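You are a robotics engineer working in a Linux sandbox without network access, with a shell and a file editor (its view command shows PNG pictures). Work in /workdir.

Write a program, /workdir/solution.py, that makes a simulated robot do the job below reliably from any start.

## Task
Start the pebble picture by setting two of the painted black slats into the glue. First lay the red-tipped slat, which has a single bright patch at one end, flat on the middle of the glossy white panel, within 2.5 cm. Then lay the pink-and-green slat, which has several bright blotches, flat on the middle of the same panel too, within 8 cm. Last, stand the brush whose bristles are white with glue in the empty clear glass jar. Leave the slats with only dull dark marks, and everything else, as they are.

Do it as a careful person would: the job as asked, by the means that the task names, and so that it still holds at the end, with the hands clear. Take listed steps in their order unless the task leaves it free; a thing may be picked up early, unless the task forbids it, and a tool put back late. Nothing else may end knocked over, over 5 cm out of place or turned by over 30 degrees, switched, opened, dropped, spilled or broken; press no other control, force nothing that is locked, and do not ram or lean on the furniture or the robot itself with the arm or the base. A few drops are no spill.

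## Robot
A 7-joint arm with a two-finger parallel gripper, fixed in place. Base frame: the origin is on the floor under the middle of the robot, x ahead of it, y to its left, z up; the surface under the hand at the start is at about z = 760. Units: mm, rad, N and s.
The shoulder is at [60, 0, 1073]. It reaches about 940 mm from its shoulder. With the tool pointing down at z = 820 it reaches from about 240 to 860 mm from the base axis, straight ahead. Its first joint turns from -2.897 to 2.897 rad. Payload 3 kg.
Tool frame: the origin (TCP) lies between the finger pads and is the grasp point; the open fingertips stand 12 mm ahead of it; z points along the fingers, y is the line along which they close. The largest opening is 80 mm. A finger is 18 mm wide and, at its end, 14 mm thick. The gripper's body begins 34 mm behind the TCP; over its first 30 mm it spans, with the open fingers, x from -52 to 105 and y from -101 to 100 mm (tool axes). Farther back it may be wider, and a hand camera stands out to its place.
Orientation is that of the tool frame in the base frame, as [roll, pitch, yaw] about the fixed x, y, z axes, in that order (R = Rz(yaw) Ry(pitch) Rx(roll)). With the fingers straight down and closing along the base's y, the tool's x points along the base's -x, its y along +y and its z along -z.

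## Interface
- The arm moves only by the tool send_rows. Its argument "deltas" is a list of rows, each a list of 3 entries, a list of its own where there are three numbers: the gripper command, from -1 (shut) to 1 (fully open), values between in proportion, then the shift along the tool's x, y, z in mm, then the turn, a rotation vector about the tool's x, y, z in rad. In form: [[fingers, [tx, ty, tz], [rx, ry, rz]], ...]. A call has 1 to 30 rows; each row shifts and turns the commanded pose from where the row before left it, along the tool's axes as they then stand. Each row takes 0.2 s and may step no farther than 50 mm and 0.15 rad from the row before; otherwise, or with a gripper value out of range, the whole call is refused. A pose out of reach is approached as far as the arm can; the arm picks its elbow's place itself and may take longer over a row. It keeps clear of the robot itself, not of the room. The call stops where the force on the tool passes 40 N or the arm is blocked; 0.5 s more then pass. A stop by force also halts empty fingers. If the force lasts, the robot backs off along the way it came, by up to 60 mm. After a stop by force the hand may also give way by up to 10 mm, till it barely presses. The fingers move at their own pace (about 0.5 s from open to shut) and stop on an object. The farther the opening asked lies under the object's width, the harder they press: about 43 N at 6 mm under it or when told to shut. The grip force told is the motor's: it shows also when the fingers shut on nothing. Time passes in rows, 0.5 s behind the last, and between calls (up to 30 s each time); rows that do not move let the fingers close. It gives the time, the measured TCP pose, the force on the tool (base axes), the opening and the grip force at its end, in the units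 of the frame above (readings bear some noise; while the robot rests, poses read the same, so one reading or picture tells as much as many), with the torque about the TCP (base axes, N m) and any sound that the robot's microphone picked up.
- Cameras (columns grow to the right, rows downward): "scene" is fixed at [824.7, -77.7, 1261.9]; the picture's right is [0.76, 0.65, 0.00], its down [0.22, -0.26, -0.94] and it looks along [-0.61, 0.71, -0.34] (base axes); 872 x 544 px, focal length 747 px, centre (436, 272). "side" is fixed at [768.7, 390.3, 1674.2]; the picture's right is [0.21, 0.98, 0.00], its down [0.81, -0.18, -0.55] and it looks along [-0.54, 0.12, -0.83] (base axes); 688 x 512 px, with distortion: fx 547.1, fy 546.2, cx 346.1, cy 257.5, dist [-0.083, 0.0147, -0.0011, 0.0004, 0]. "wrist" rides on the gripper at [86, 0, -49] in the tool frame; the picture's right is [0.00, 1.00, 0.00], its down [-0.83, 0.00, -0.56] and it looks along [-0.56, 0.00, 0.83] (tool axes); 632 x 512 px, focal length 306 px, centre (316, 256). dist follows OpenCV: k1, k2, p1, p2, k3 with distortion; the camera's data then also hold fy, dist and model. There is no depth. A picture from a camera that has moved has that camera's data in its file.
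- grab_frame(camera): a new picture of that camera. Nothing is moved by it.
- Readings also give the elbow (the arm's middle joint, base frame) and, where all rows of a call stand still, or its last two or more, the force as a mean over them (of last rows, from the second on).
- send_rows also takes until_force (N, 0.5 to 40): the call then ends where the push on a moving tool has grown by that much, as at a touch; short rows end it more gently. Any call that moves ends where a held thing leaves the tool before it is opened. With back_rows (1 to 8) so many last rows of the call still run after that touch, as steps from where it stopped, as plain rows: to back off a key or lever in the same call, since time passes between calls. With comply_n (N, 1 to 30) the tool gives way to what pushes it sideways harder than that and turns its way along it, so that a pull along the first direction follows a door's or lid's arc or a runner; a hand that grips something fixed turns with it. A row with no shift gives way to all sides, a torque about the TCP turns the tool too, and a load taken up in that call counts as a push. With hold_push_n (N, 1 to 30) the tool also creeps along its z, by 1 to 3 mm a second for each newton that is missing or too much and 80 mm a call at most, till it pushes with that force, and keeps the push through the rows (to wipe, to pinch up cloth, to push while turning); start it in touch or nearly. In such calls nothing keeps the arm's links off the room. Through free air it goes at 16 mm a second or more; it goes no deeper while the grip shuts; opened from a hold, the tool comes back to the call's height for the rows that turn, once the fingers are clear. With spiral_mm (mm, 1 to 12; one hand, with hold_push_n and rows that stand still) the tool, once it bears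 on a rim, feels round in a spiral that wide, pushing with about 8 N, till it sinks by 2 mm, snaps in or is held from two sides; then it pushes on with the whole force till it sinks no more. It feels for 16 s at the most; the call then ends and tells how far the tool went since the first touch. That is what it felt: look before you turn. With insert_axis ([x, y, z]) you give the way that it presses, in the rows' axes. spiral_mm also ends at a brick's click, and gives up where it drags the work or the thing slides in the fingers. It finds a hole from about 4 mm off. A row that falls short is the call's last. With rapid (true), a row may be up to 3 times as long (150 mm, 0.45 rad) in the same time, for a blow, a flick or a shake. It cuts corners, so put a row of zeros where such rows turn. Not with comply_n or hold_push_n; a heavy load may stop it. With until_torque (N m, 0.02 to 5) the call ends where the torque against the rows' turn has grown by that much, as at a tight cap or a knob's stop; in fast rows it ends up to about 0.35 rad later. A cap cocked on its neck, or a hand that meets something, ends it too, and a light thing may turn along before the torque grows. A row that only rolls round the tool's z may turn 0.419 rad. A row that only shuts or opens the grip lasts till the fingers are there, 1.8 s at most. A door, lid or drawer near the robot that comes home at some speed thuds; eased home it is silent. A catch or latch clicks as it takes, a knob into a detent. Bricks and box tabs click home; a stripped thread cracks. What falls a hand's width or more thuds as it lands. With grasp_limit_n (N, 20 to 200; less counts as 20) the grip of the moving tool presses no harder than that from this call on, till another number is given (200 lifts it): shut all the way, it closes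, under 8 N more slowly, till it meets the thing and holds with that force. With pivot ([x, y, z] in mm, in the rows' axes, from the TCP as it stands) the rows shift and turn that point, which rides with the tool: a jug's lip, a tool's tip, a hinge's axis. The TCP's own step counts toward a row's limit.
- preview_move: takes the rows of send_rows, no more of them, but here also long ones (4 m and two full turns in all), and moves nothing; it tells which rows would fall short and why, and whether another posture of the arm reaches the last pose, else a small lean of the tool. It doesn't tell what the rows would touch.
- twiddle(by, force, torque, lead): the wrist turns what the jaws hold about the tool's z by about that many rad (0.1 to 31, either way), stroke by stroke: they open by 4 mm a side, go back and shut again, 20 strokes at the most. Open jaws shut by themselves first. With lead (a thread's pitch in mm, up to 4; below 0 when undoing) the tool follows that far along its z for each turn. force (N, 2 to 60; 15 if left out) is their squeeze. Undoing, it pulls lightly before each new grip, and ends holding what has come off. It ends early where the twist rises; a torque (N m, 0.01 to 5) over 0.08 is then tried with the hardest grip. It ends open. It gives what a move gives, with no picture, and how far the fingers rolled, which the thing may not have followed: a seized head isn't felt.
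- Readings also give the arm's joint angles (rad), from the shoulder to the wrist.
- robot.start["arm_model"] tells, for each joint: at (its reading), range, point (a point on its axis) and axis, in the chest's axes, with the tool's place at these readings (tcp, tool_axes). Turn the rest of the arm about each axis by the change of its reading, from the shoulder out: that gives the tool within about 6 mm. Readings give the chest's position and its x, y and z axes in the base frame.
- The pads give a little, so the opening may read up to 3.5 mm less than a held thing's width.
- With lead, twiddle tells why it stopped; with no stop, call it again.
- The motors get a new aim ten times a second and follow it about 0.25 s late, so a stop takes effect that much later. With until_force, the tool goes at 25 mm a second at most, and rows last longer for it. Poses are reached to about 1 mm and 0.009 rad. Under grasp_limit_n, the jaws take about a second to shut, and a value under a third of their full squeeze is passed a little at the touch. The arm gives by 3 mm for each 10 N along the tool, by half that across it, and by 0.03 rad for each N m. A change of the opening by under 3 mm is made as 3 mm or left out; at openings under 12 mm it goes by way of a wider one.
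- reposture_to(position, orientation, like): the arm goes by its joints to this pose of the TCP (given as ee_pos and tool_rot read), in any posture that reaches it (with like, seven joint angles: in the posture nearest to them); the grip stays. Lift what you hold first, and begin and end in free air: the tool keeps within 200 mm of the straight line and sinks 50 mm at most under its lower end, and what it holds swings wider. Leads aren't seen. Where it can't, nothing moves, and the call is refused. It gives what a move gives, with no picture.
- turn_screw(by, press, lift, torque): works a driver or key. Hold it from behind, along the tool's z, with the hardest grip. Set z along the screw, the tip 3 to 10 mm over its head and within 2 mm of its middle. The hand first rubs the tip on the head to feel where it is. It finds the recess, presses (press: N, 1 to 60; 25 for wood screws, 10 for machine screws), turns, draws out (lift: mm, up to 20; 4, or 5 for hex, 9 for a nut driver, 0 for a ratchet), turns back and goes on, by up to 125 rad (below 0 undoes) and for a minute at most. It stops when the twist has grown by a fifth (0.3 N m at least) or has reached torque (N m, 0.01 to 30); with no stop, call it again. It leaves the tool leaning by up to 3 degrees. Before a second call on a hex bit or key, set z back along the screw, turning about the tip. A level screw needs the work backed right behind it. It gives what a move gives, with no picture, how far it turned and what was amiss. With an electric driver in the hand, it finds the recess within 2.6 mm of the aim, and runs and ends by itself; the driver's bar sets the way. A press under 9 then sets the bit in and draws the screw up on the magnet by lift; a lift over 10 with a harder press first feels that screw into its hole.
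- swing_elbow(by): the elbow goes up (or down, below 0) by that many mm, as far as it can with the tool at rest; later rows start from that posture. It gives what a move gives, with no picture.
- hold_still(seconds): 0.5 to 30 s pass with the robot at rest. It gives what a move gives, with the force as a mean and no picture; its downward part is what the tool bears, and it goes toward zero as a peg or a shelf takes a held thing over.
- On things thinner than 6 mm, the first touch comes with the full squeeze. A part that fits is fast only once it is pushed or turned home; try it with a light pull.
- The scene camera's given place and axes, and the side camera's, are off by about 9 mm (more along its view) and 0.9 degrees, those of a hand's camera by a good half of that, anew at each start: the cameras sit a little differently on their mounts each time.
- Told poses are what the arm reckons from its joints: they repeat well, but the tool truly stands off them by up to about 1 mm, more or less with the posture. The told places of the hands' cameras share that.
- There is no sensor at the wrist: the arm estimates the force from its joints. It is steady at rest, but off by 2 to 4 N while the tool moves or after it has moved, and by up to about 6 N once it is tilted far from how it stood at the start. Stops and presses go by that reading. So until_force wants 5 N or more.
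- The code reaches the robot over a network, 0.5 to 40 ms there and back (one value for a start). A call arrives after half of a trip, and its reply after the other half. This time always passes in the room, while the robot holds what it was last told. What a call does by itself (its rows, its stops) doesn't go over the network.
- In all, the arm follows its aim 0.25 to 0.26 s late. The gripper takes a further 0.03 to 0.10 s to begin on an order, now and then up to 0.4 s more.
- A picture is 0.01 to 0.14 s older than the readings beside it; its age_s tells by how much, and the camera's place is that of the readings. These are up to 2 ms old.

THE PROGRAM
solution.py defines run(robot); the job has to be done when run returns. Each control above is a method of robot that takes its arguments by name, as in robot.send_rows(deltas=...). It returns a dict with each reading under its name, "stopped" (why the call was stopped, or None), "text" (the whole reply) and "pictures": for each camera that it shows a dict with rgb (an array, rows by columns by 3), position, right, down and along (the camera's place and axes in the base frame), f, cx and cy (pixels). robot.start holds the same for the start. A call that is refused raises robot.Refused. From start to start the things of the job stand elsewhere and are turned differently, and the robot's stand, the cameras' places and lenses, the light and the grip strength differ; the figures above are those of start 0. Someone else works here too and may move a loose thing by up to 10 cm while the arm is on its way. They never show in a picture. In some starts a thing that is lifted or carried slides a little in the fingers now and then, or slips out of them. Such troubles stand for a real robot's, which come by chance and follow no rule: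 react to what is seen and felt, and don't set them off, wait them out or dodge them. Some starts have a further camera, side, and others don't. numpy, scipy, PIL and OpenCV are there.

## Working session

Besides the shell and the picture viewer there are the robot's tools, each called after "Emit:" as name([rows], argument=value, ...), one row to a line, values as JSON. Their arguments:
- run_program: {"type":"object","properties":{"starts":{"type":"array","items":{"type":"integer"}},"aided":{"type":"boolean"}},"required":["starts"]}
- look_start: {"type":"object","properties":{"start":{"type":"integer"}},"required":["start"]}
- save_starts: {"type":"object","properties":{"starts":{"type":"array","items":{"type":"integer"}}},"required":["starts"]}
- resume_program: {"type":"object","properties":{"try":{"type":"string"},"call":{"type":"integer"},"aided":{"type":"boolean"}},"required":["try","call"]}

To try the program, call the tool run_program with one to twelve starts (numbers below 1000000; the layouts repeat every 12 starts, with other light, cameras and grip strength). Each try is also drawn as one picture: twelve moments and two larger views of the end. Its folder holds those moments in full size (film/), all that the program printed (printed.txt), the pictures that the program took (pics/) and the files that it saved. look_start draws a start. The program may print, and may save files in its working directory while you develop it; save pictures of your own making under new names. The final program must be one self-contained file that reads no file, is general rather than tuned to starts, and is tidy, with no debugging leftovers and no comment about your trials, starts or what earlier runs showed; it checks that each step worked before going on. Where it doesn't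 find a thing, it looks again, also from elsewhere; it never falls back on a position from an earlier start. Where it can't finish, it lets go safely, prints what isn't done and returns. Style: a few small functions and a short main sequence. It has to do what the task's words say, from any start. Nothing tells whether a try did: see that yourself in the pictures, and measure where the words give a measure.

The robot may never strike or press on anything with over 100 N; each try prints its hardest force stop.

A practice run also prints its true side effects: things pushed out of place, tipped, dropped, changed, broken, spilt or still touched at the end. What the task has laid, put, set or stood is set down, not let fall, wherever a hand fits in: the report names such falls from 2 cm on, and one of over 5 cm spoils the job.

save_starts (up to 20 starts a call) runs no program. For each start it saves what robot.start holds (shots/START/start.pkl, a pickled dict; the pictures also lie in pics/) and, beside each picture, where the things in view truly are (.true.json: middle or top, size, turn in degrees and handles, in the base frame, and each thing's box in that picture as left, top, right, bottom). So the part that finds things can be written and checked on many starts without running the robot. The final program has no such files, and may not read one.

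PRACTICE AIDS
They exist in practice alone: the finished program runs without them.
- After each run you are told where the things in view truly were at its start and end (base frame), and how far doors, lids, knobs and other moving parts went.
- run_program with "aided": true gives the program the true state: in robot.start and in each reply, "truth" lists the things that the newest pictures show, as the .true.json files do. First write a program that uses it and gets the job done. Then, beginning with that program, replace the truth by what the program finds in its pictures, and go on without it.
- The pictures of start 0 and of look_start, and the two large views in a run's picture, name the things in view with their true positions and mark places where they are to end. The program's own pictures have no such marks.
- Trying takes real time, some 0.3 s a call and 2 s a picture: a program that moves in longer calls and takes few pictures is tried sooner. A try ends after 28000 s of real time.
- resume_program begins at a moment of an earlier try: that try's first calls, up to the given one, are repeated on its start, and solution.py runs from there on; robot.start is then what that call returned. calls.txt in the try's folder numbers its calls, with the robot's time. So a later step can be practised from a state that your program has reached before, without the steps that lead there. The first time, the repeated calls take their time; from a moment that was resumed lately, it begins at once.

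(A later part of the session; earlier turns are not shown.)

View /tmp/a.png

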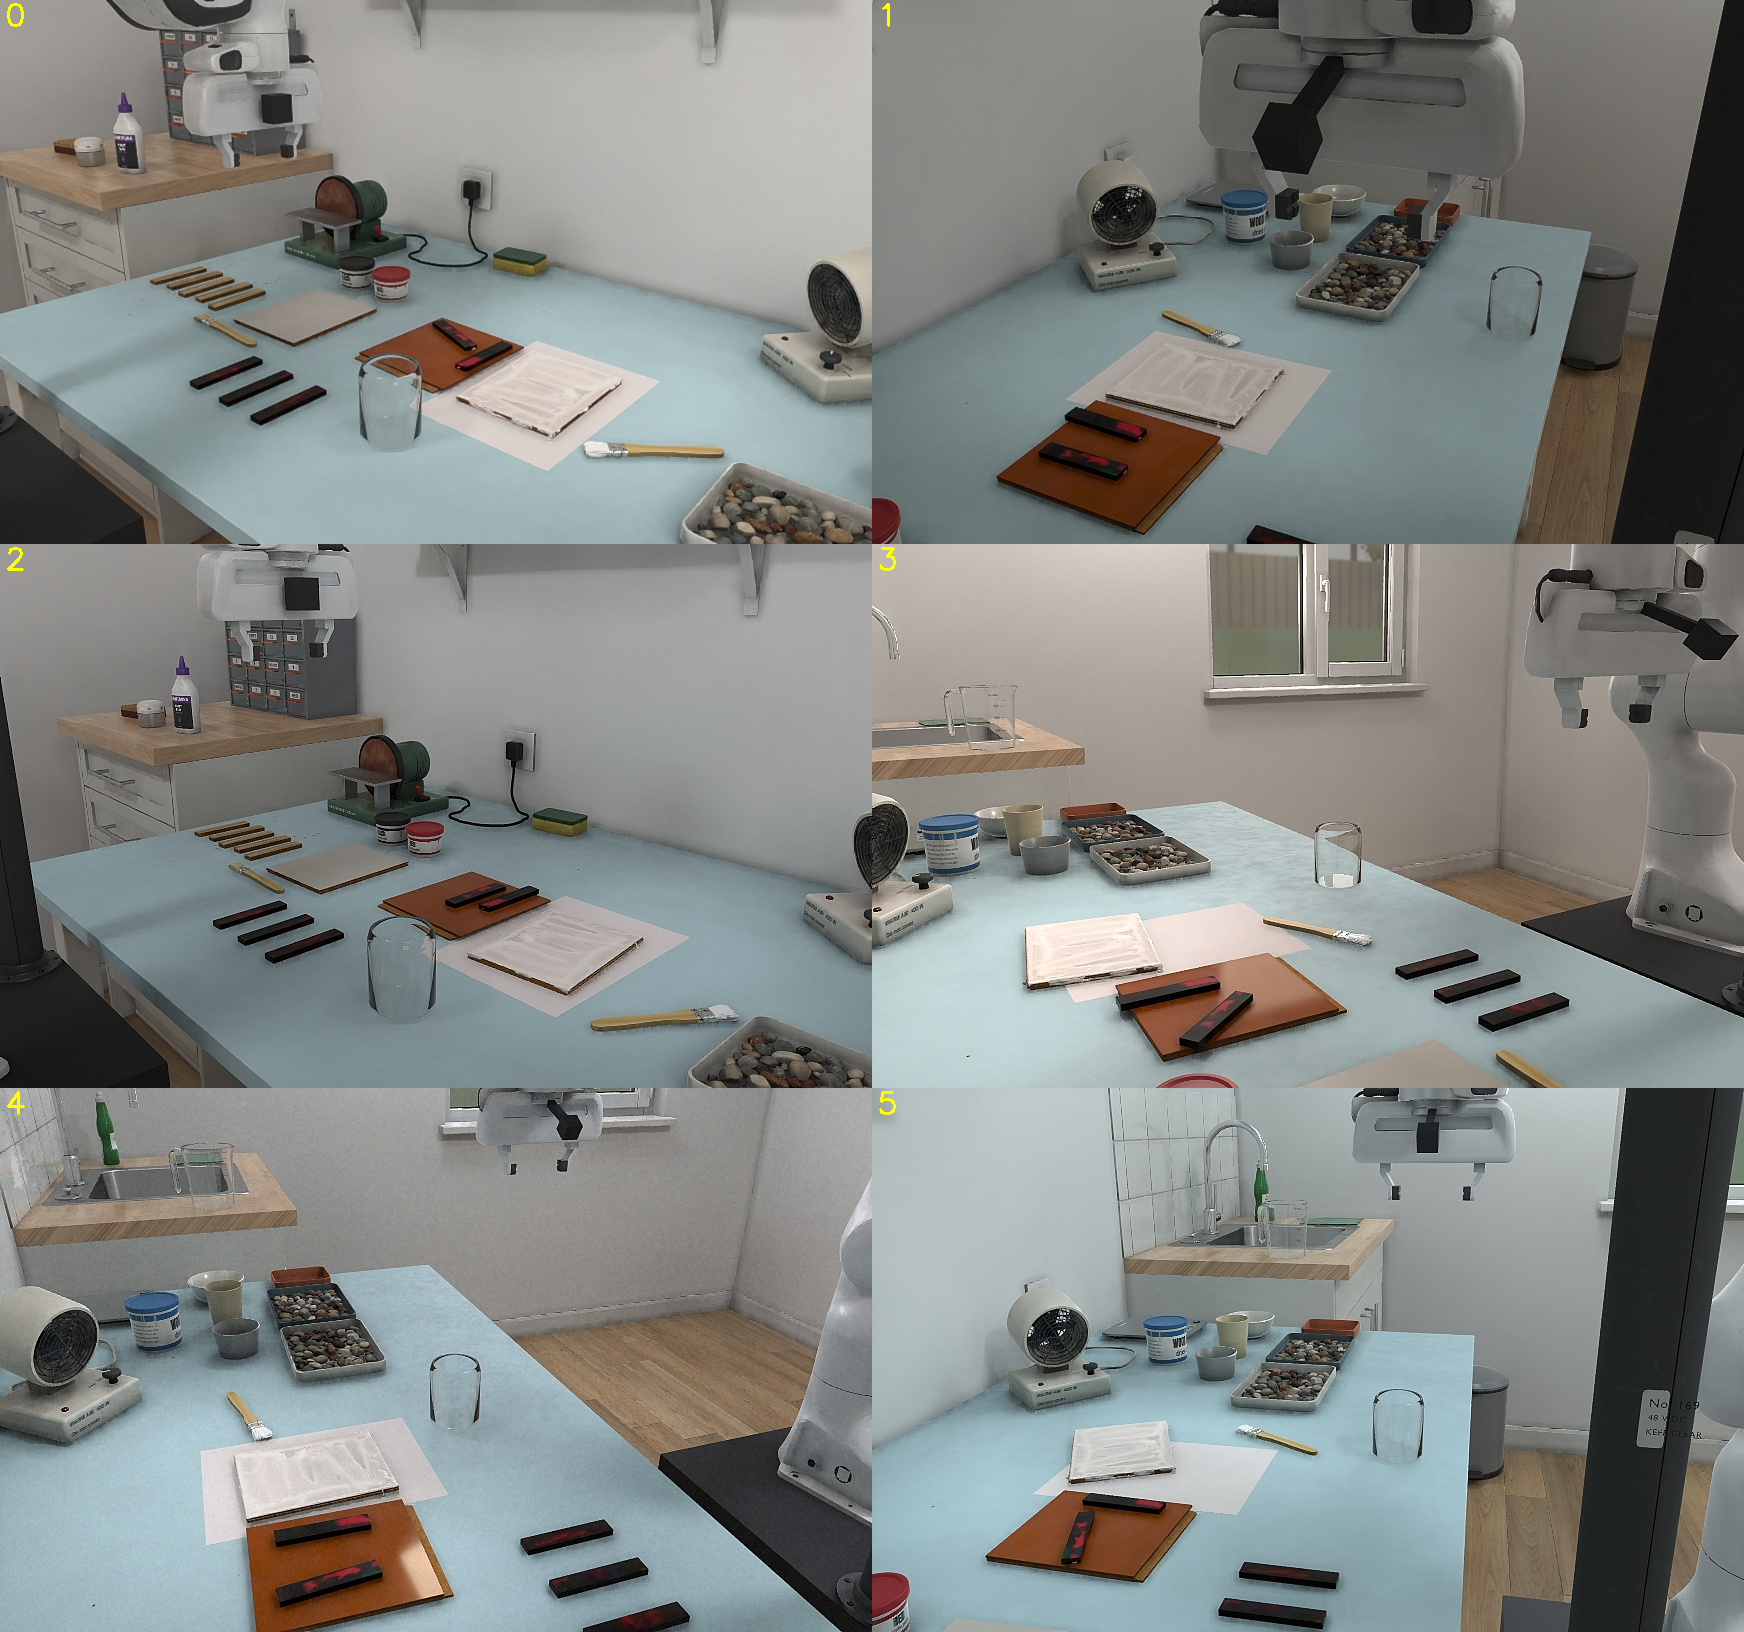

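View /tmp/b.png

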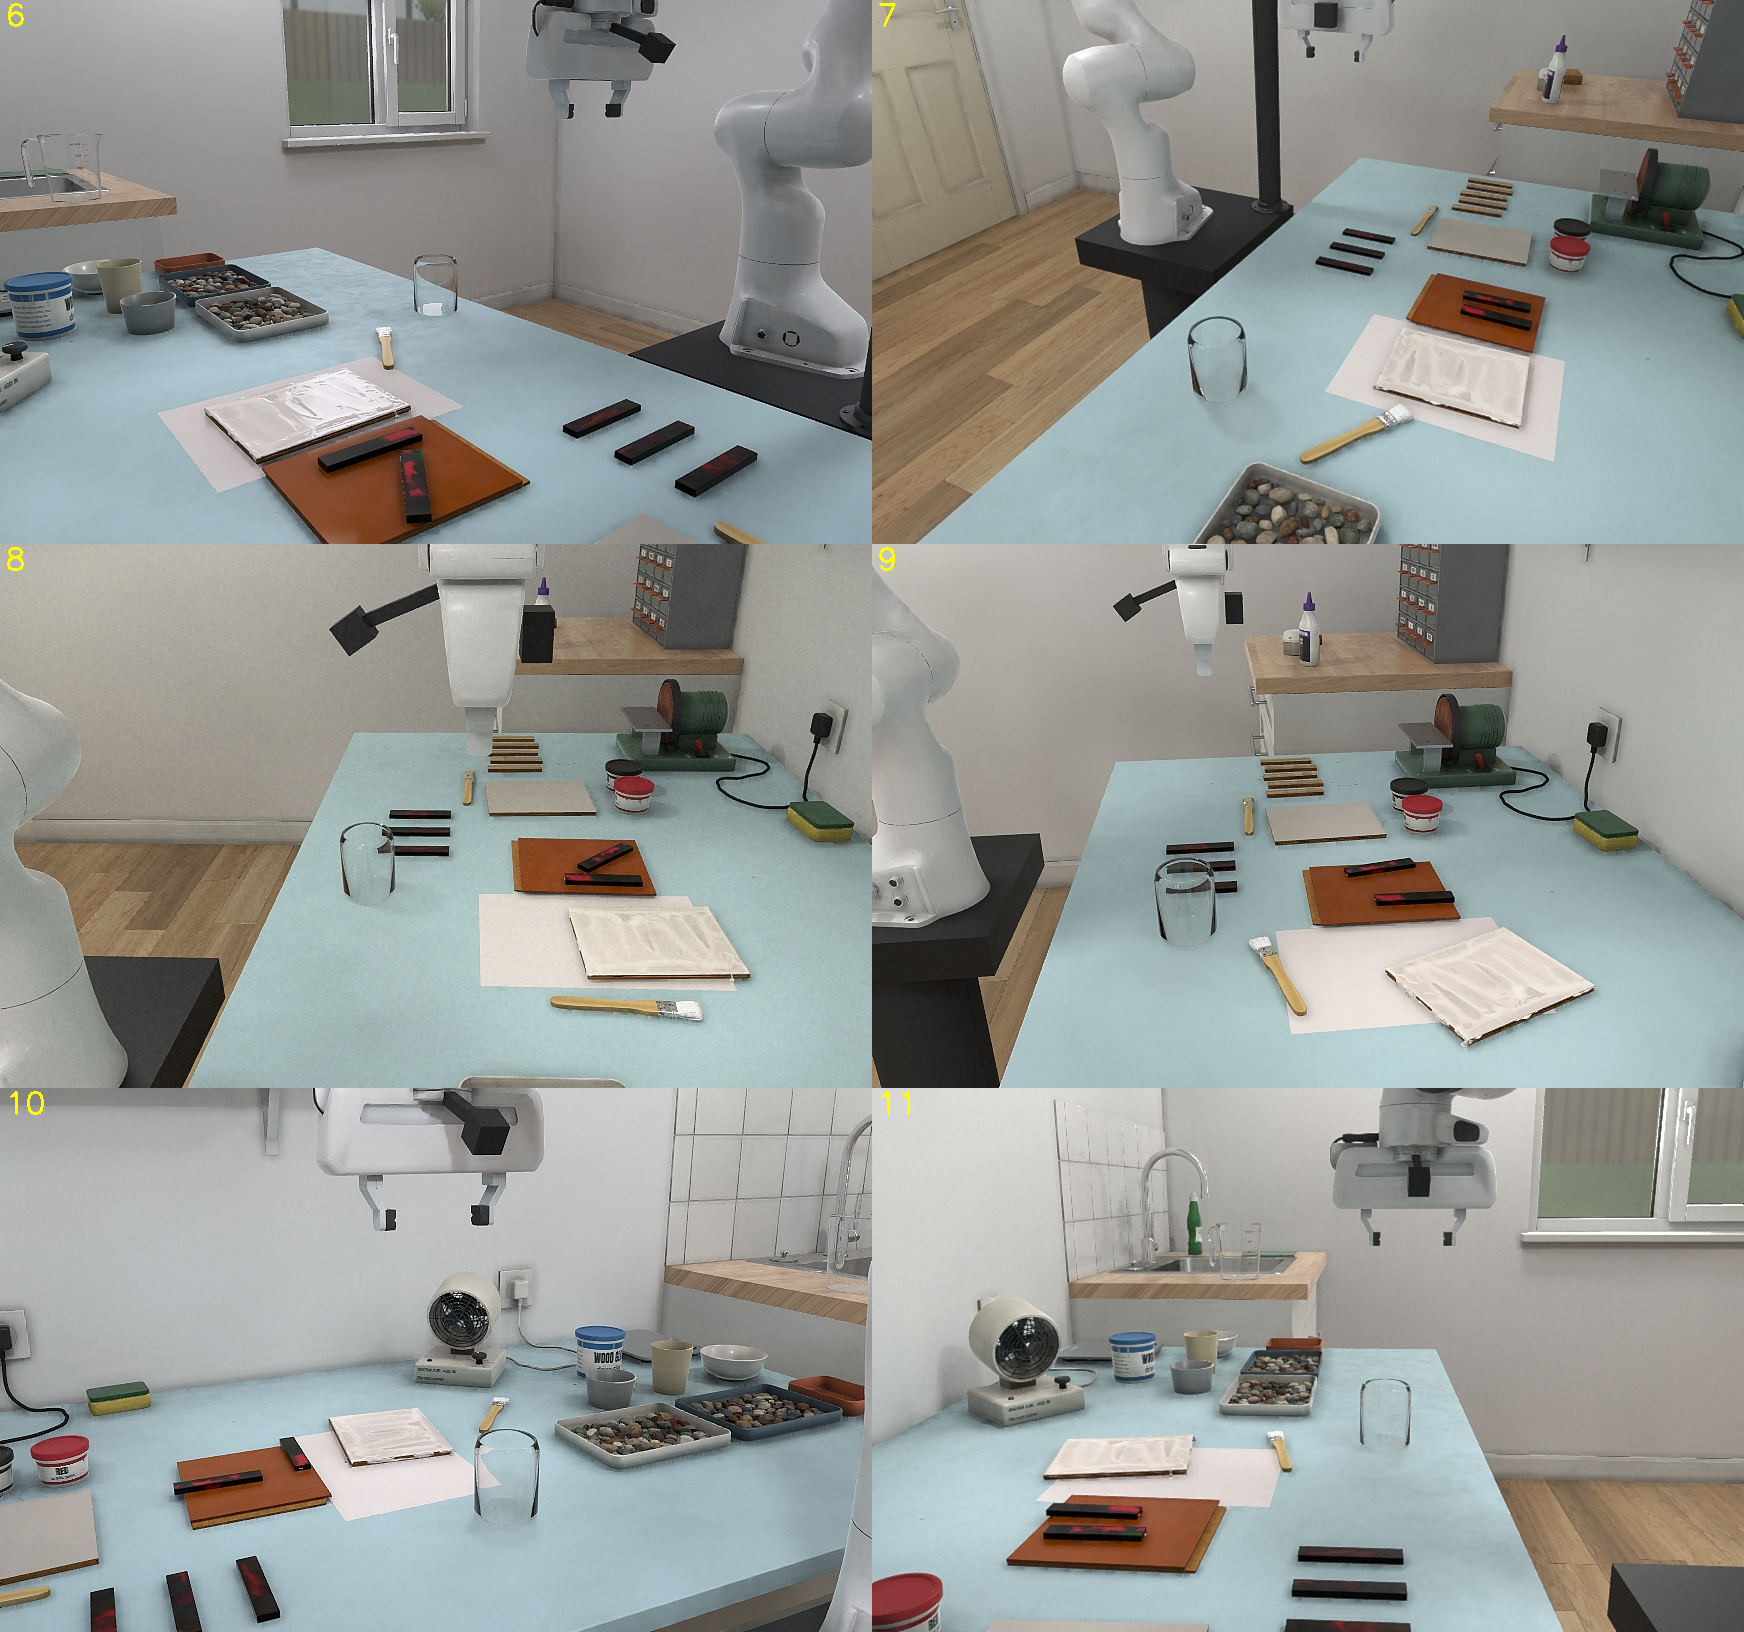

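View /tmp/c.png

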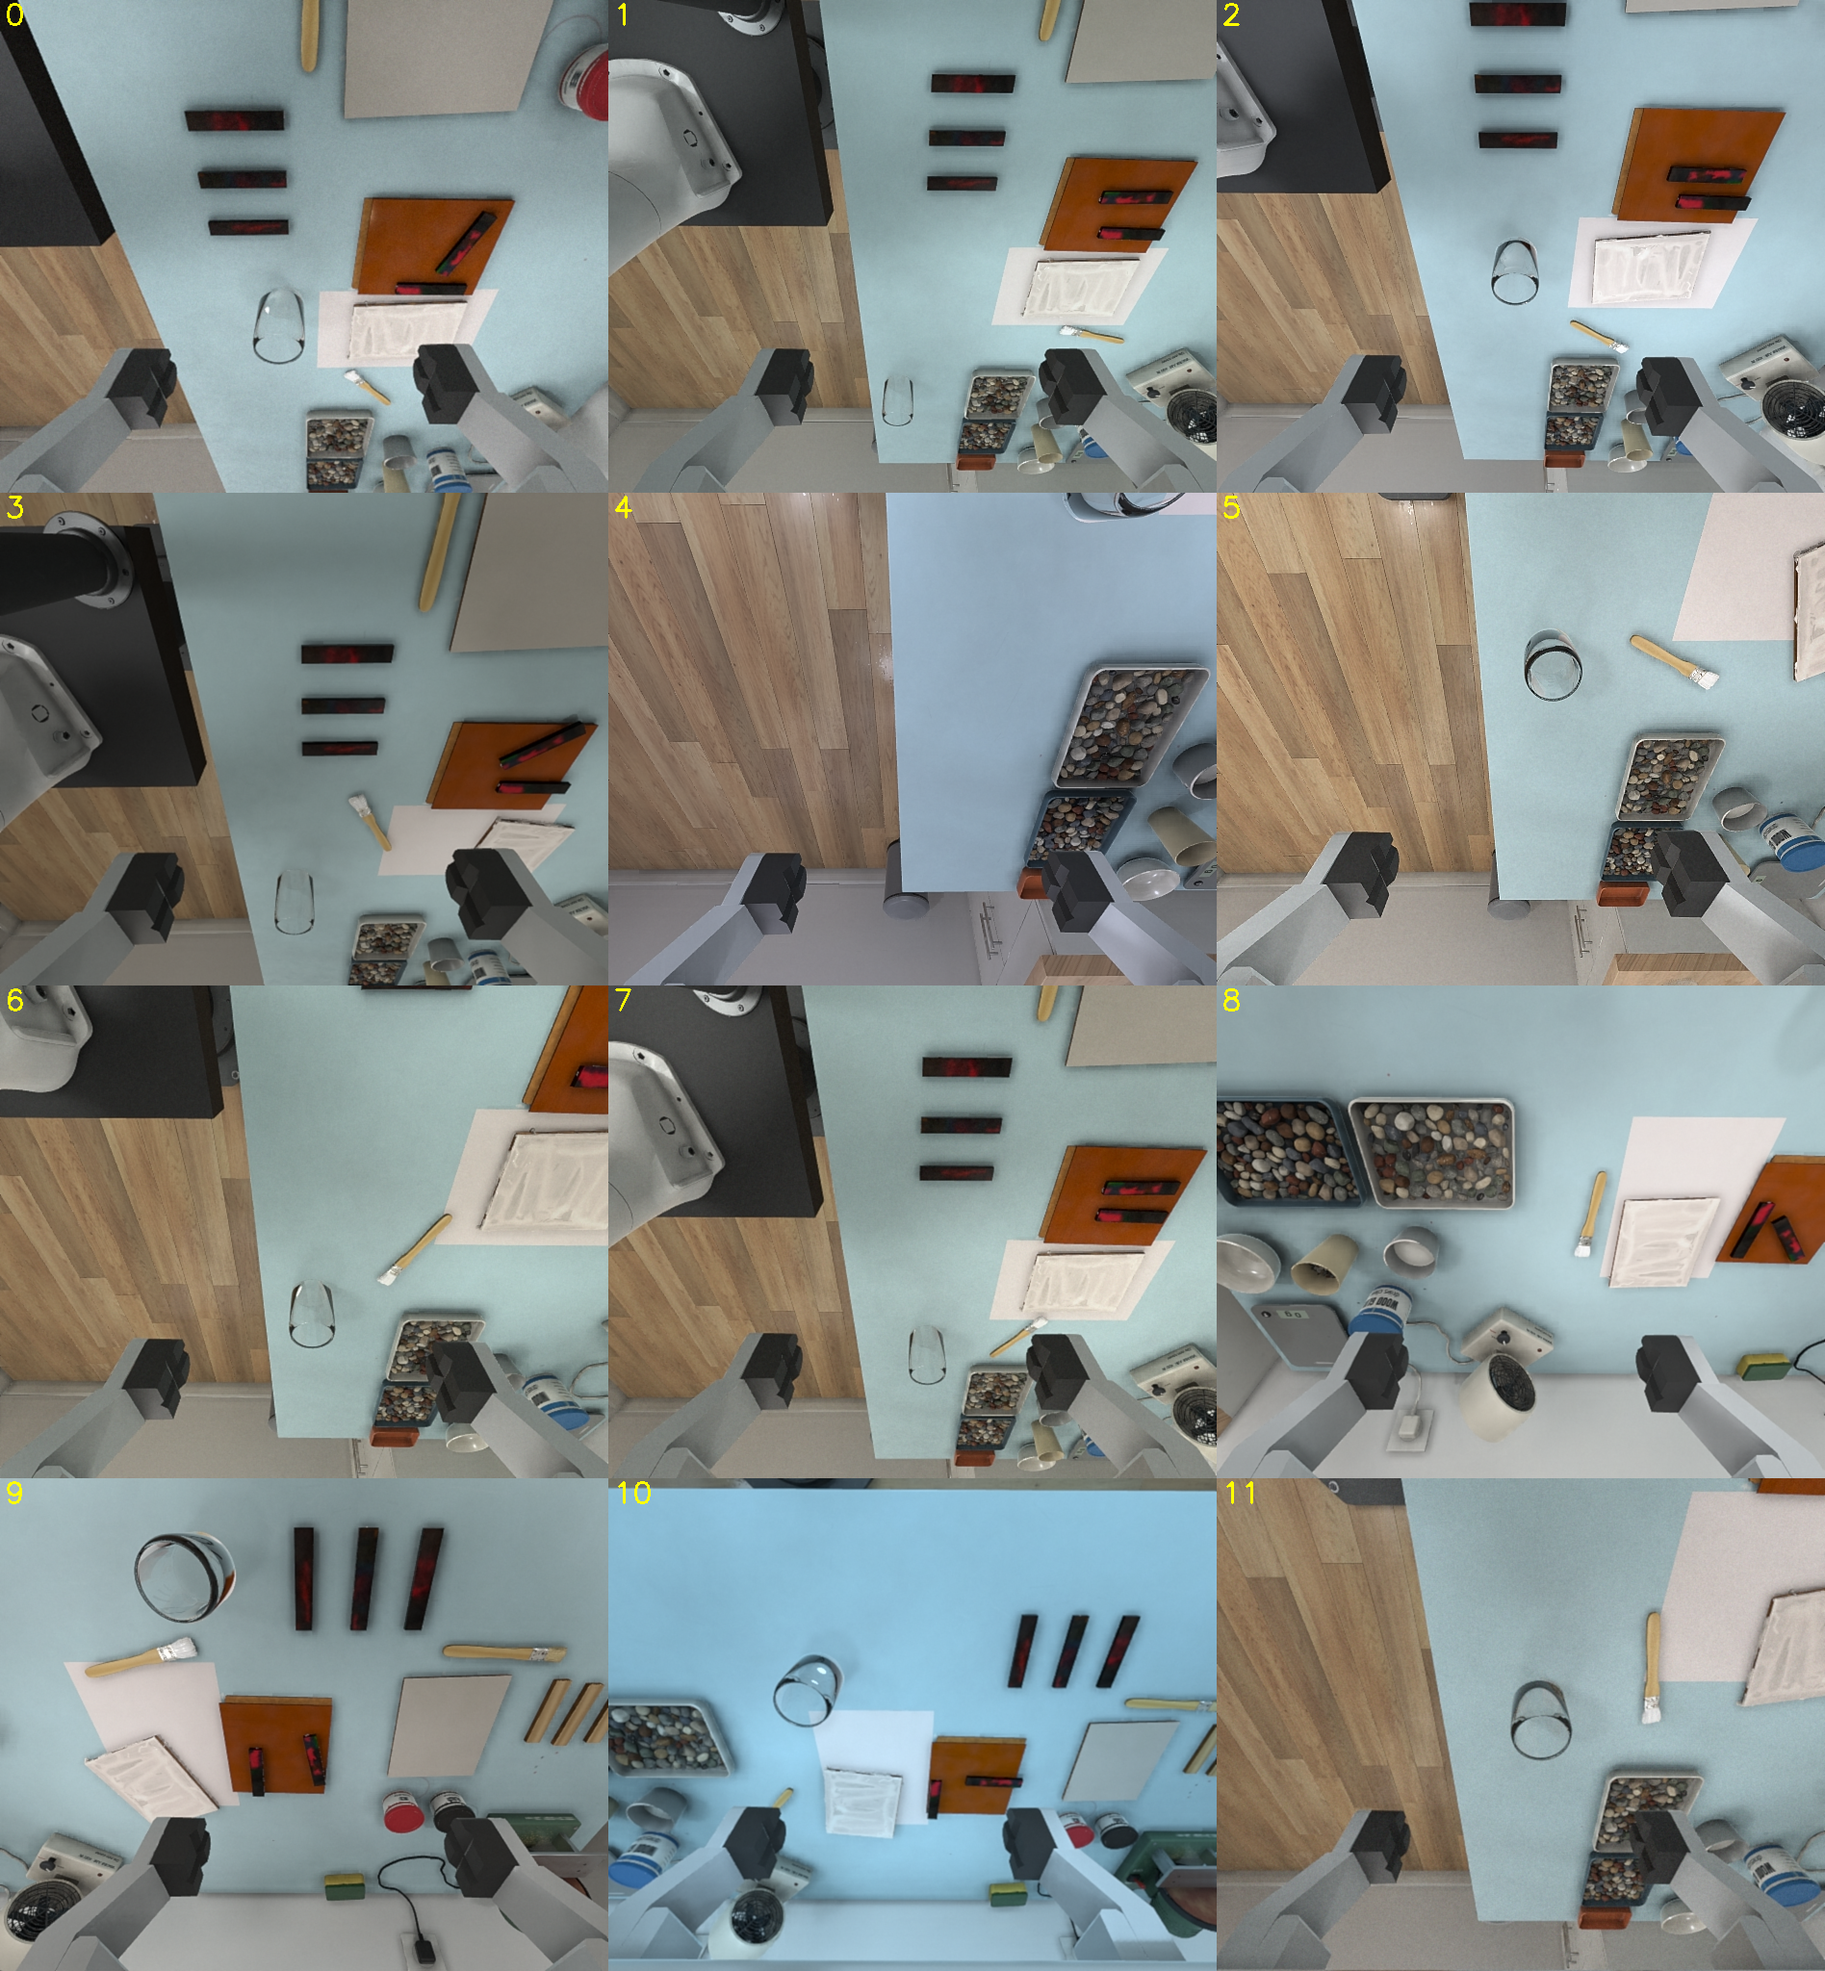

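```bash
cd /workdir; mkdir -p dev; cat > dev/handgeo.py <<'E'
import pickle,numpy as np,cv2
from PIL import Image
from scipy.spatial.transform import Rotation as Rot
def proj(p,P):
    d=P-p['position'];z=d@p['along']
    return np.stack([p['cx']+p['f']*(d@p['right'])/z,p['cy']+p['f']*(d@p['down'])/z],-1)
out=[]
for i,plane in((8,'xz'),(9,'xz'),(10,'yz')):
    s=pickle.load(open(f'shots/{i}/start.pkl','rb'));p=s['pictures']['scene']
    R=Rot.from_euler('xyz',s['tool_rot']).as_matrix();t=np.array(s['ee_pos'])
    a,b=np.meshgrid(np.arange(-140,140,.5),np.arange(-200,40,.5))
    P=np.stack([a,0*a,b],-1) if plane=='xz' else np.stack([0*a,a,b],-1)
    uv=proj(p,P@R.T+t).astype(np.float32)
    im=cv2.remap(p['rgb'],uv[...,0],uv[...,1],cv2.INTER_CUBIC)
    for v in range(-140,140,20):
        cv2.line(im,((v+140)*2,0),((v+140)*2,480),(255,255,0) if v else (255,0,0),1);cv2.putText(im,str(v),((v+140)*2,475),0,.35,(255,0,0))
    for v in range(-200,40,20):
        cv2.line(im,(0,(v+200)*2),(560,(v+200)*2),(255,255,0) if v else (255,0,0),1);cv2.putText(im,str(v),(0,(v+200)*2),0,.35,(255,0,0))
    out.append(im)
Image.fromarray(np.hstack(out)).save('/tmp/a.png')
s=pickle.load(open(f'shots/9/start.pkl','rb'))
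Image.fromarray(cv2.resize(s['pictures']['wrist']['rgb'],None,fx=2,fy=2,interpolation=cv2.INTER_CUBIC)).save('/tmp/b.png')
E
python3 dev/handgeo.py
```

```text
(no output)
```

View /tmp/a.png

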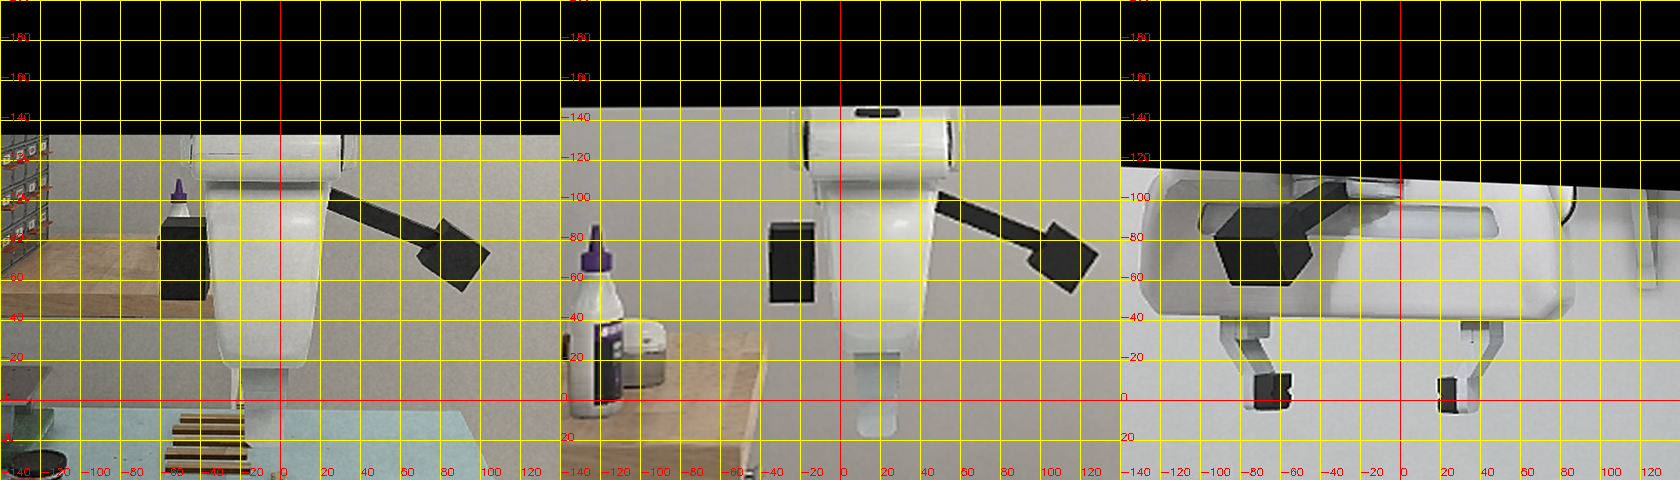

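View /tmp/b.png

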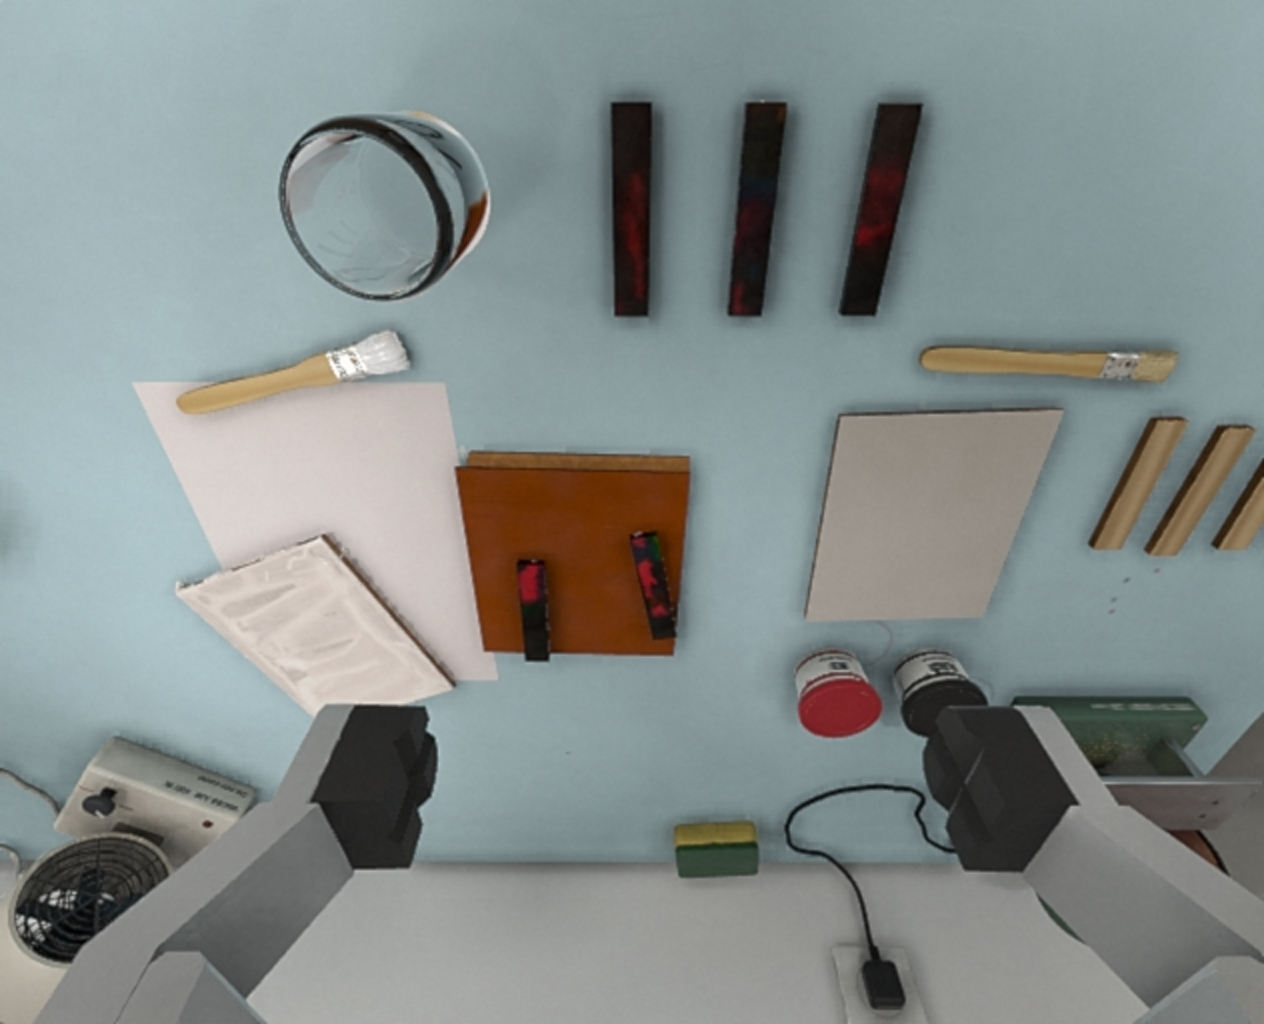

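```bash
cd /workdir; cat > dev/exp1.py <<'E'
import numpy as np, pickle
from scipy.spatial.transform import Rotation as Rot
SH=np.array([60.,0,1073])
def rot(h,t,r=0):
    return Rot.from_euler('ZYX',[h,-t,np.pi+r]).as_matrix()
def az(p): return np.arctan2(p[1],p[0]-60)
class Arm:
    def __init__(s,robot):
        s.robot=robot;s.r=robot.start;s.grip=1.
    def state(s):
        p=np.array(s.r['ee_pos']);R=Rot.from_euler('xyz',s.r['tool_rot']).as_matrix()
        h,t,r=Rot.from_matrix(R@np.diag([1,-1,-1])).as_euler('ZYX')
        a=az(p)
        return np.array([a,np.hypot(p[0]-60,p[1]),p[2],(h-a-.785)%(2*np.pi)+.785,-t,r])
    def pose(s,c):
        return np.array([60+c[1]*np.cos(c[0]),c[1]*np.sin(c[0]),c[2]]),rot(c[0]+c[3],c[4],c[5])
    def go(s,p,h,t,step=40,**k):
        a=az(p);c1=np.array([a,np.hypot(p[0]-60,p[1]),p[2],(h-a-.785)%(2*np.pi)+.785,t,0]);c0=s.state();d=c1-c0
        n=int(max(np.linalg.norm([d[0]*max(c0[1],c1[1]),d[1],d[2]])/step,np.linalg.norm([d[0]+d[3],d[4],d[5]])/.14))+1
        P=[s.pose(c0+d*i/n) for i in range(n+1)]
        rows=[[s.grip,(A[1].T@(B[0]-A[0])).tolist(),Rot.from_matrix(A[1].T@B[1]).as_rotvec().tolist()] for A,B in zip(P,P[1:])]
        for i in range(0,n,30):
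            s.r=s.robot.send_rows(deltas=rows[i:i+30],**k)
        e=s.pose(s.state())
        print('go',np.round(p),'n',n,'err',np.round(e[0]-p,1),np.round(Rot.from_matrix(e[1].T@rot(h,t)).magnitude(),3),s.r['stopped'],'q',s.r['joint angles'],'t',s.r['clock'],'F',s.r['force'])
    def look(s,r,a,z,t):
        R=rot(a,t);c=np.array([60+r*np.cos(a),r*np.sin(a),z])
        s.go(c-R@[86,0,-49],a,t)
        g=s.robot.grab_frame(camera='wrist')
        return g
def run(robot):
    A=Arm(robot);out=[]
    a0=A.state()[0]
    T={t['name']:t for t in robot.start['truth']} if isinstance(robot.start['truth'],list) else robot.start['truth']
    print(type(robot.start['truth']))
    for a in (a0,a0-.7,a0-1.4):
        g=A.look(560,a,1200,.65);out.append(g)
    print(g['text']);print(A.r['text']);print(A.r.keys(),g.keys(),A.r['pictures'].keys())
    for n in('red-tipped slat','glued panel','glue brush','rinsing jar'):
        p=T[n].get('centre',T[n].get('top'));r=np.hypot(p[0]-60,p[1]);rc=min(r,760)
        g=A.look(rc,az(p),1080,.6+np.arctan2(r-rc,310));out.append(g)
    pickle.dump(out,open('views.pkl','wb'))
    p=np.array(T['painted board']['centre'])+[0,-60,0]
    A.go(p+[0,0,100],np.pi*1.5,0);A.go(p+[0,0,30],np.pi*1.5,0)
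    A.go(p+[0,0,0],np.pi*1.5,0,step=2,until_force=6);print(A.r['text'])
    A.r=robot.hold_still(seconds=1);print(A.r['text'])
    A.r=robot.send_rows(deltas=[[1,[0,0,0],[0,0,0]]]);print(A.r['ee_pos'],A.r['force'])
    A.r=robot.send_rows(deltas=[[1,[0,0,-10],[0,0,0]]]);print(A.r['ee_pos'],A.r['force'])
    A.go(p+[0,0,100],np.pi*1.5,0)
    print(robot.preview_move(deltas=[[1,[-300,0,0],[0,0,0]]]))
E
cp dev/exp1.py solution.py
```

```text
(no output)
```

Emit:
run_program(starts=[0], aided=true)

```text
start 0: the program ran to its end; ended at 35 s after 23 calls; force stops 0; side effects: none; picture: runs/002_start0/film.png
truly, at the start (base frame, mm): red-tipped slat middle [232.0, 727.0, 772.0], turned -2.0 degrees; glued panel top [346.0, 707.0, 768.0], turned 2.0 degrees; pink-and-green slat middle [149.0, 756.0, 772.0], turned 68.0 degrees; glue brush middle [530.0, 668.0, 764.0], turned -141.0 degrees; rinsing jar middle [268.0, 488.0, 807.0], turned -120.0 degrees; red-blotched slat middle [-20.0, 450.0, 764.0], turned 0.0 degrees; blue-dabbed slat middle [50.0, 450.0, 764.0], turned 0.0 degrees; red-streaked slat middle [120.0, 450.0, 764.0], turned 0.0 degrees; paint brush middle [-149.0, 535.0, 764.0], turned 178.0 degrees; bare panel middle [-100.0, 665.0, 764.0], turned 2.0 degrees; painted board middle [164.0, 705.0, 764.0], turned -1.0 degrees; unpainted slat middle [-250.0, 630.0, 764.0], turned 1.0 degrees; lid middle [-60.0, 830.0, 806.0], turned 0.0 degrees; red paint pot middle [-60.0, 830.0, 784.0], turned 0.0 degrees; lid middle [-150.0, 830.0, 806.0], turned 0.0 degrees; unpainted slat middle [-298.0, 636.0, 764.0], turned 0.0 degrees
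truly, at the end (base frame, mm): red-tipped slat middle [232.0, 727.0, 772.0], turned -2.0 degrees; glued panel top [346.0, 707.0, 768.0], turned 2.0 degrees; pink-and-green slat middle [149.0, 756.0, 772.0], turned 68.0 degrees; glue brush middle [530.0, 668.0, 764.0], turned -141.0 degrees; rinsing jar middle [268.0, 488.0, 807.0], turned -120.0 degrees; painted board middle [164.0, 705.0, 764.0], turned -1.0 degrees; glued panel middle [343.0, 707.0, 764.0], turned 2.0 degrees; paper sheet middle [350.0, 700.0, 760.0], its own corners [[245.0, 552.0, 760.0], [455.0, 552.0, 761.0], [455.0, 848.0, 761.0], [245.0, 849.0, 760.0]], 100% lying open; red-streaked slat middle [120.0, 450.0, 764.0], turned 0.0 degrees; blue-dabbed slat middle [50.0, 450.0, 764.0], turned 0.0 degrees; bare panel middle [-100.0, 665.0, 764.0], turned 2.0 degrees; red-blotched slat middle [-20.0, 450.0, 764.0], turned 0.0 degrees; lid middle [-60.0, 830.0, 806.0], turned 0.0 degrees; red paint pot middle [-60.0, 830.0, 784.0], turned 0.0 degrees; paint brush middle [-149.0, 535.0, 764.0], turned 178.0 degrees; lid middle [-150.0, 830.0, 806.0], turned 0.0 degrees
m is stretched; short by 145.0 mm and 0.0 rad; no clear posture reaches the last pose from here)', 'truth': [{'name': 'red-tipped slat', 'centre': [232.0, 727.0, 772.0], 'size': [22.0, 110.0, 8.0], 'yaw': -2.0, 'tilt': 0, 'foot_top_z': [768.0, 776.0]}, {'name': 'glued panel', 'top': [346.0, 707.0, 768.0], 'size': [144.0, 186.0], 'yaw': 2.0}, {'name': 'pink-and-green slat', 'centre': [149.0, 756.0, 772.0], 'size': [21.0, 110.0, 8.0], 'yaw': 68.0, 'tilt': 0, 'foot_top_z': [768.0, 776.0]}, {'name': 'glue brush', 'centre': [530.0, 668.0, 764.0], 'size': [165.0, 24.0, 9.0], 'yaw': -141.0, 'tilt': 0, 'foot_top_z': [759.0, 769.0]}, {'name':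 'rinsing jar', 'centre': [268.0, 488.0, 807.0], 'size': [76.0, 75.0, 95.0], 'yaw': -120.0, 'tilt': 0, 'foot_top_z': [760.0, 855.0]}, {'name': 'painted board', 'centre': [164.0, 705.0, 764.0], 'size': [170.0, 200.0, 8.0], 'yaw': -1.0, 'tilt': 0, 'foot_top_z': [760.0, 768.0]}, {'name': 'glued panel', 'centre': [343.0, 707.0, 764.0], 'size': [155.0, 191.0, 8.0], 'yaw': 2.0, 'tilt': 0, 'foot_top_z': [760.0, 768.0]}, {'name': 'paper sheet', 'centre': [350.0, 700.0, 760.0], 'corners': [[455.0, 848.0, 761.0], [245.0, 849.0, 760.0], [245.0, 552.0, 760.0], [455.0, 552.0, 761.0]], 'top_z': 761.0, 'own_corners': [[245.0, 552.0, 760.0], [455.0, 552.0, 761.0], [455.0, 848.0, 761.0], [245.0, 849.0, 760.0]], 'lies_open': 1.0}, {'name': 'red-streaked slat', 'centre': [120.0, 450.0, 764.0], 'size': [22.0, 110.0, 8.0], 'yaw': 0.0, 'tilt': 0, 'foot_top_z': [760.0, 768.0]}, {'name': 'blue-dabbed slat', 'centre': [50.0, 450.0, 764.0], 'size': [21.0, 110.0, 8.0], 'yaw': 0.0, 'tilt': 0, 'foot_top_z': [760.0, 768.0]}, {'name': 'bare panel', 'centre': [-100.0, 665.0, 764.0], 'size': [149.0, 191.0, 8.0], 'yaw': 2.0, 'tilt': 0, 'foot_top_z': [760.0, 768.0]}, {'name': 'red-blotched slat', 'centre': [-20.0, 450.0, 764.0], 'size': [21.0, 110.0, 8.0], 'yaw': 0.0, 'tilt': 0, 'foot_top_z': [760.0, 768.0]}, {'name': 'lid', 'centre': [-60.0, 830.0, 806.0], 'size': [72.0, 72.0, 10.0], 'yaw': 0.0, 'tilt': 0, 'foot_top_z': [801.0, 811.0]}, {'name': 'red paint pot', 'centre': [-60.0, 830.0, 784.0], 'size': [64.0, 64.0, 47.0], 'yaw': 0.0, 'tilt': 0, 'foot_top_z': [760.0, 807.0]}, {'name': 'paint brush', 'centre': [-149.0, 535.0, 764.0], 'size': [165.0, 19.0, 9.0], 'yaw': 178.0, 'tilt': 0, 'foot_top_z': [759.0, 769.0]}, {'name': 'lid', 'centre': [-150.0, 830.0, 806.0], 'size': [72.0, 72.0, 10.0], 'yaw': 0.0, 'tilt':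 0, 'foot_top_z': [801.0, 811.0]}], 'pictures': {}}
```

```bash
cd /workdir; ls runs/002_start0 runs/002_start0/pics; cut -c1-330 runs/002_start0/printed.txt | grep -v -e chest -e elbow -e torque; head -30 runs/002_start0/calls.txt | cut -c1-150
```

```text
runs/002_start0:
calls.txt
film
film.png
pics
printed.txt
solution.py
views.pkl

runs/002_start0/pics:
000_scene.json
000_scene.png
000_side.json
000_side.png
000_wrist.json
000_wrist.png
004_wrist.json
004_wrist.png
006_wrist.json
006_wrist.png
009_wrist.json
009_wrist.png
011_wrist.json
011_wrist.png
014_wrist.json
014_wrist.png
016_wrist.json
016_wrist.png
018_wrist.json
018_wrist.png
<class 'list'>
go [  -3.  517. 1109.] n 35 err [-0.4 -0.6 -1. ] 0.006 None q [1.543, -0.333, 0.168, 2.585, 0.173, 0.237, -3.274] t 8.1 F [-0.9, -0.8, -1.4]
go [ 345.  436. 1109.] n 10 err [ 0.5 -1.4  0.7] 0.007 None q [1.009, -0.333, -0.021, 2.585, -0.014, 0.241, -3.128] t 10.8 F [-1.9, -1.3, -1.2]
go [ 559.  150. 1109.] n 10 err [0.  0.4 1.8] 0.005 None q [0.485, -0.337, -0.213, 2.58, -0.208, 0.243, -2.988] t 13.6 F [-2.0, 1.5, 1.6]
taken
clock: 13.6
ee_pos: [559.2, 150.3, 1110.7]
tool_rot: [-3.14, -0.655, 0.29]
force: [-2.0, 1.5, 1.6]
gripper_width: 80.0
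gripper_force: 0.0
joint angles: [0.485, -0.337, -0.213, 2.58, -0.208, 0.243, -2.988]
joints allow a turn about the tool's z of: [6.109, -1.396]
go [222. 685. 991.] n 20 err [-1.4 -1.3 -2.9] 0.003 None q [1.21, 0.379, 0.12, 2.019, -0.164, 0.152, -3.018] t 18.1 F [-0.8, -2.3, 0.1]
go [329. 665. 991.] n 3 err [0.1 0.6 0.4] 0.008 None q [1.066, 0.414, 0.113, 1.96, -0.162, 0.169, -3.026] t 19.3 F [-1.8, -3.4, 1.7]
go [482. 600. 985.] n 5 err [-0.  -0.3 -0.1] 0.004 None q [0.927, 0.478, 0.01, 1.979, -0.138, -0.098, -3.019] t 20.9 F [-2.2, -1.4, 0.2]
go [251. 448. 991.] n 8 err [-0.   0.3 -1.2] 0.007 None q [1.169, -0.161, -0.051, 2.761, -0.234, -0.065, -2.951] t 23.1 F [-1.3, 0.5, -0.3]
go [164. 645. 864.] n 21 err [-0.4 -0.6 -0.8] 0.006 None q [0.972, 0.644, 0.485, 1.794, -0.391, 0.805, 0.082] t 27.9 F [1.9, -2.5, 0.4]
go [164. 645. 794.] n 2 err [0.  0.2 1.4] 0.006 None q [1.018, 0.768, 0.422, 1.772, -0.463, 0.695, 0.12] t 28.9 F [-0.5, -1.8, -0.3]
go [164. 645. 764.] n 16 err [-0.4  0.9 16.8] 0.006 stopped in row 10: the force on the tool changed by as much as was asked; the commanded pose now lies on the row's line, as far along as the tool got q [1.033, 0.799, 0.407, 1.756, -0.475, 0.686, 0.131] t 31.4 F [0.1, -0.8, 0.6]
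clock: 31.4
ee_pos: [163.6, 645.9, 780.8]
tool_rot: [-3.136, 0.0, -1.569]
force: [0.1, -0.8, 0.6]
gripper_width: 80.0
gripper_force: 0.0
joint angles: [1.033, 0.799, 0.407, 1.756, -0.475, 0.686, 0.131]
joints allow a turn about the tool's z of: [2.793, -4.014]
stopped in row 10: the force on the tool changed by as much as was asked; the commanded pose now lies on the row's line, as far along as the tool got
clock: 32.9
ee_pos: [163.6, 645.9, 780.8]
tool_rot: [-3.135, 0.0, -1.569]
force: [0.1, -0.5, 0.3]
mean force: [0.13, -0.68, 0.4]
gripper_width: 80.0
gripper_force: 0.1
joint angles: [1.033, 0.799, 0.407, 1.756, -0.475, 0.686, 0.131]
[163.6, 645.9, 780.8] [0.0, -0.7, 0.3]
[164.3, 645.5, 791.1] [0.2, -0.4, -2.2]
go [164. 645. 864.] n 2 err [ 0.1 -0.6  0.2] 0.006 None q [0.97, 0.641, 0.485, 1.794, -0.389, 0.805, 0.077] t 35.3 F [0.4, -1.8, -1.1]
{'stopped': None, 'text': 'would fall short: row 1 (row 1: the arm is stretched; short by 145.0 mm and 0.0 rad; no clear posture reaches the last pose from here)', 'would fall short': 'row 1 (row 1: the arm is stretched; short by 145.0 mm and 0.0 rad; no clear posture reaches the last pose from here)', 'truth': [{'name': 'red-ti
1 6.6 s send_rows
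2 8.1 s send_rows
3 8.1 s grab_frame
4 10.8 s send_rows
5 10.9 s grab_frame
6 13.6 s send_rows
7 13.6 s grab_frame
8 18.1 s send_rows
9 18.2 s grab_frame
10 19.3 s send_rows
11 19.3 s grab_frame
12 20.9 s send_rows
13 20.9 s grab_frame
14 23.1 s send_rows
15 23.1 s grab_frame
16 27.9 s send_rows
17 28.9 s send_rows
18 31.4 s send_rows
19 32.9 s hold_still
20 33.6 s send_rows
21 34.4 s send_rows
22 35.3 s send_rows
23 35.3 s preview_move
```

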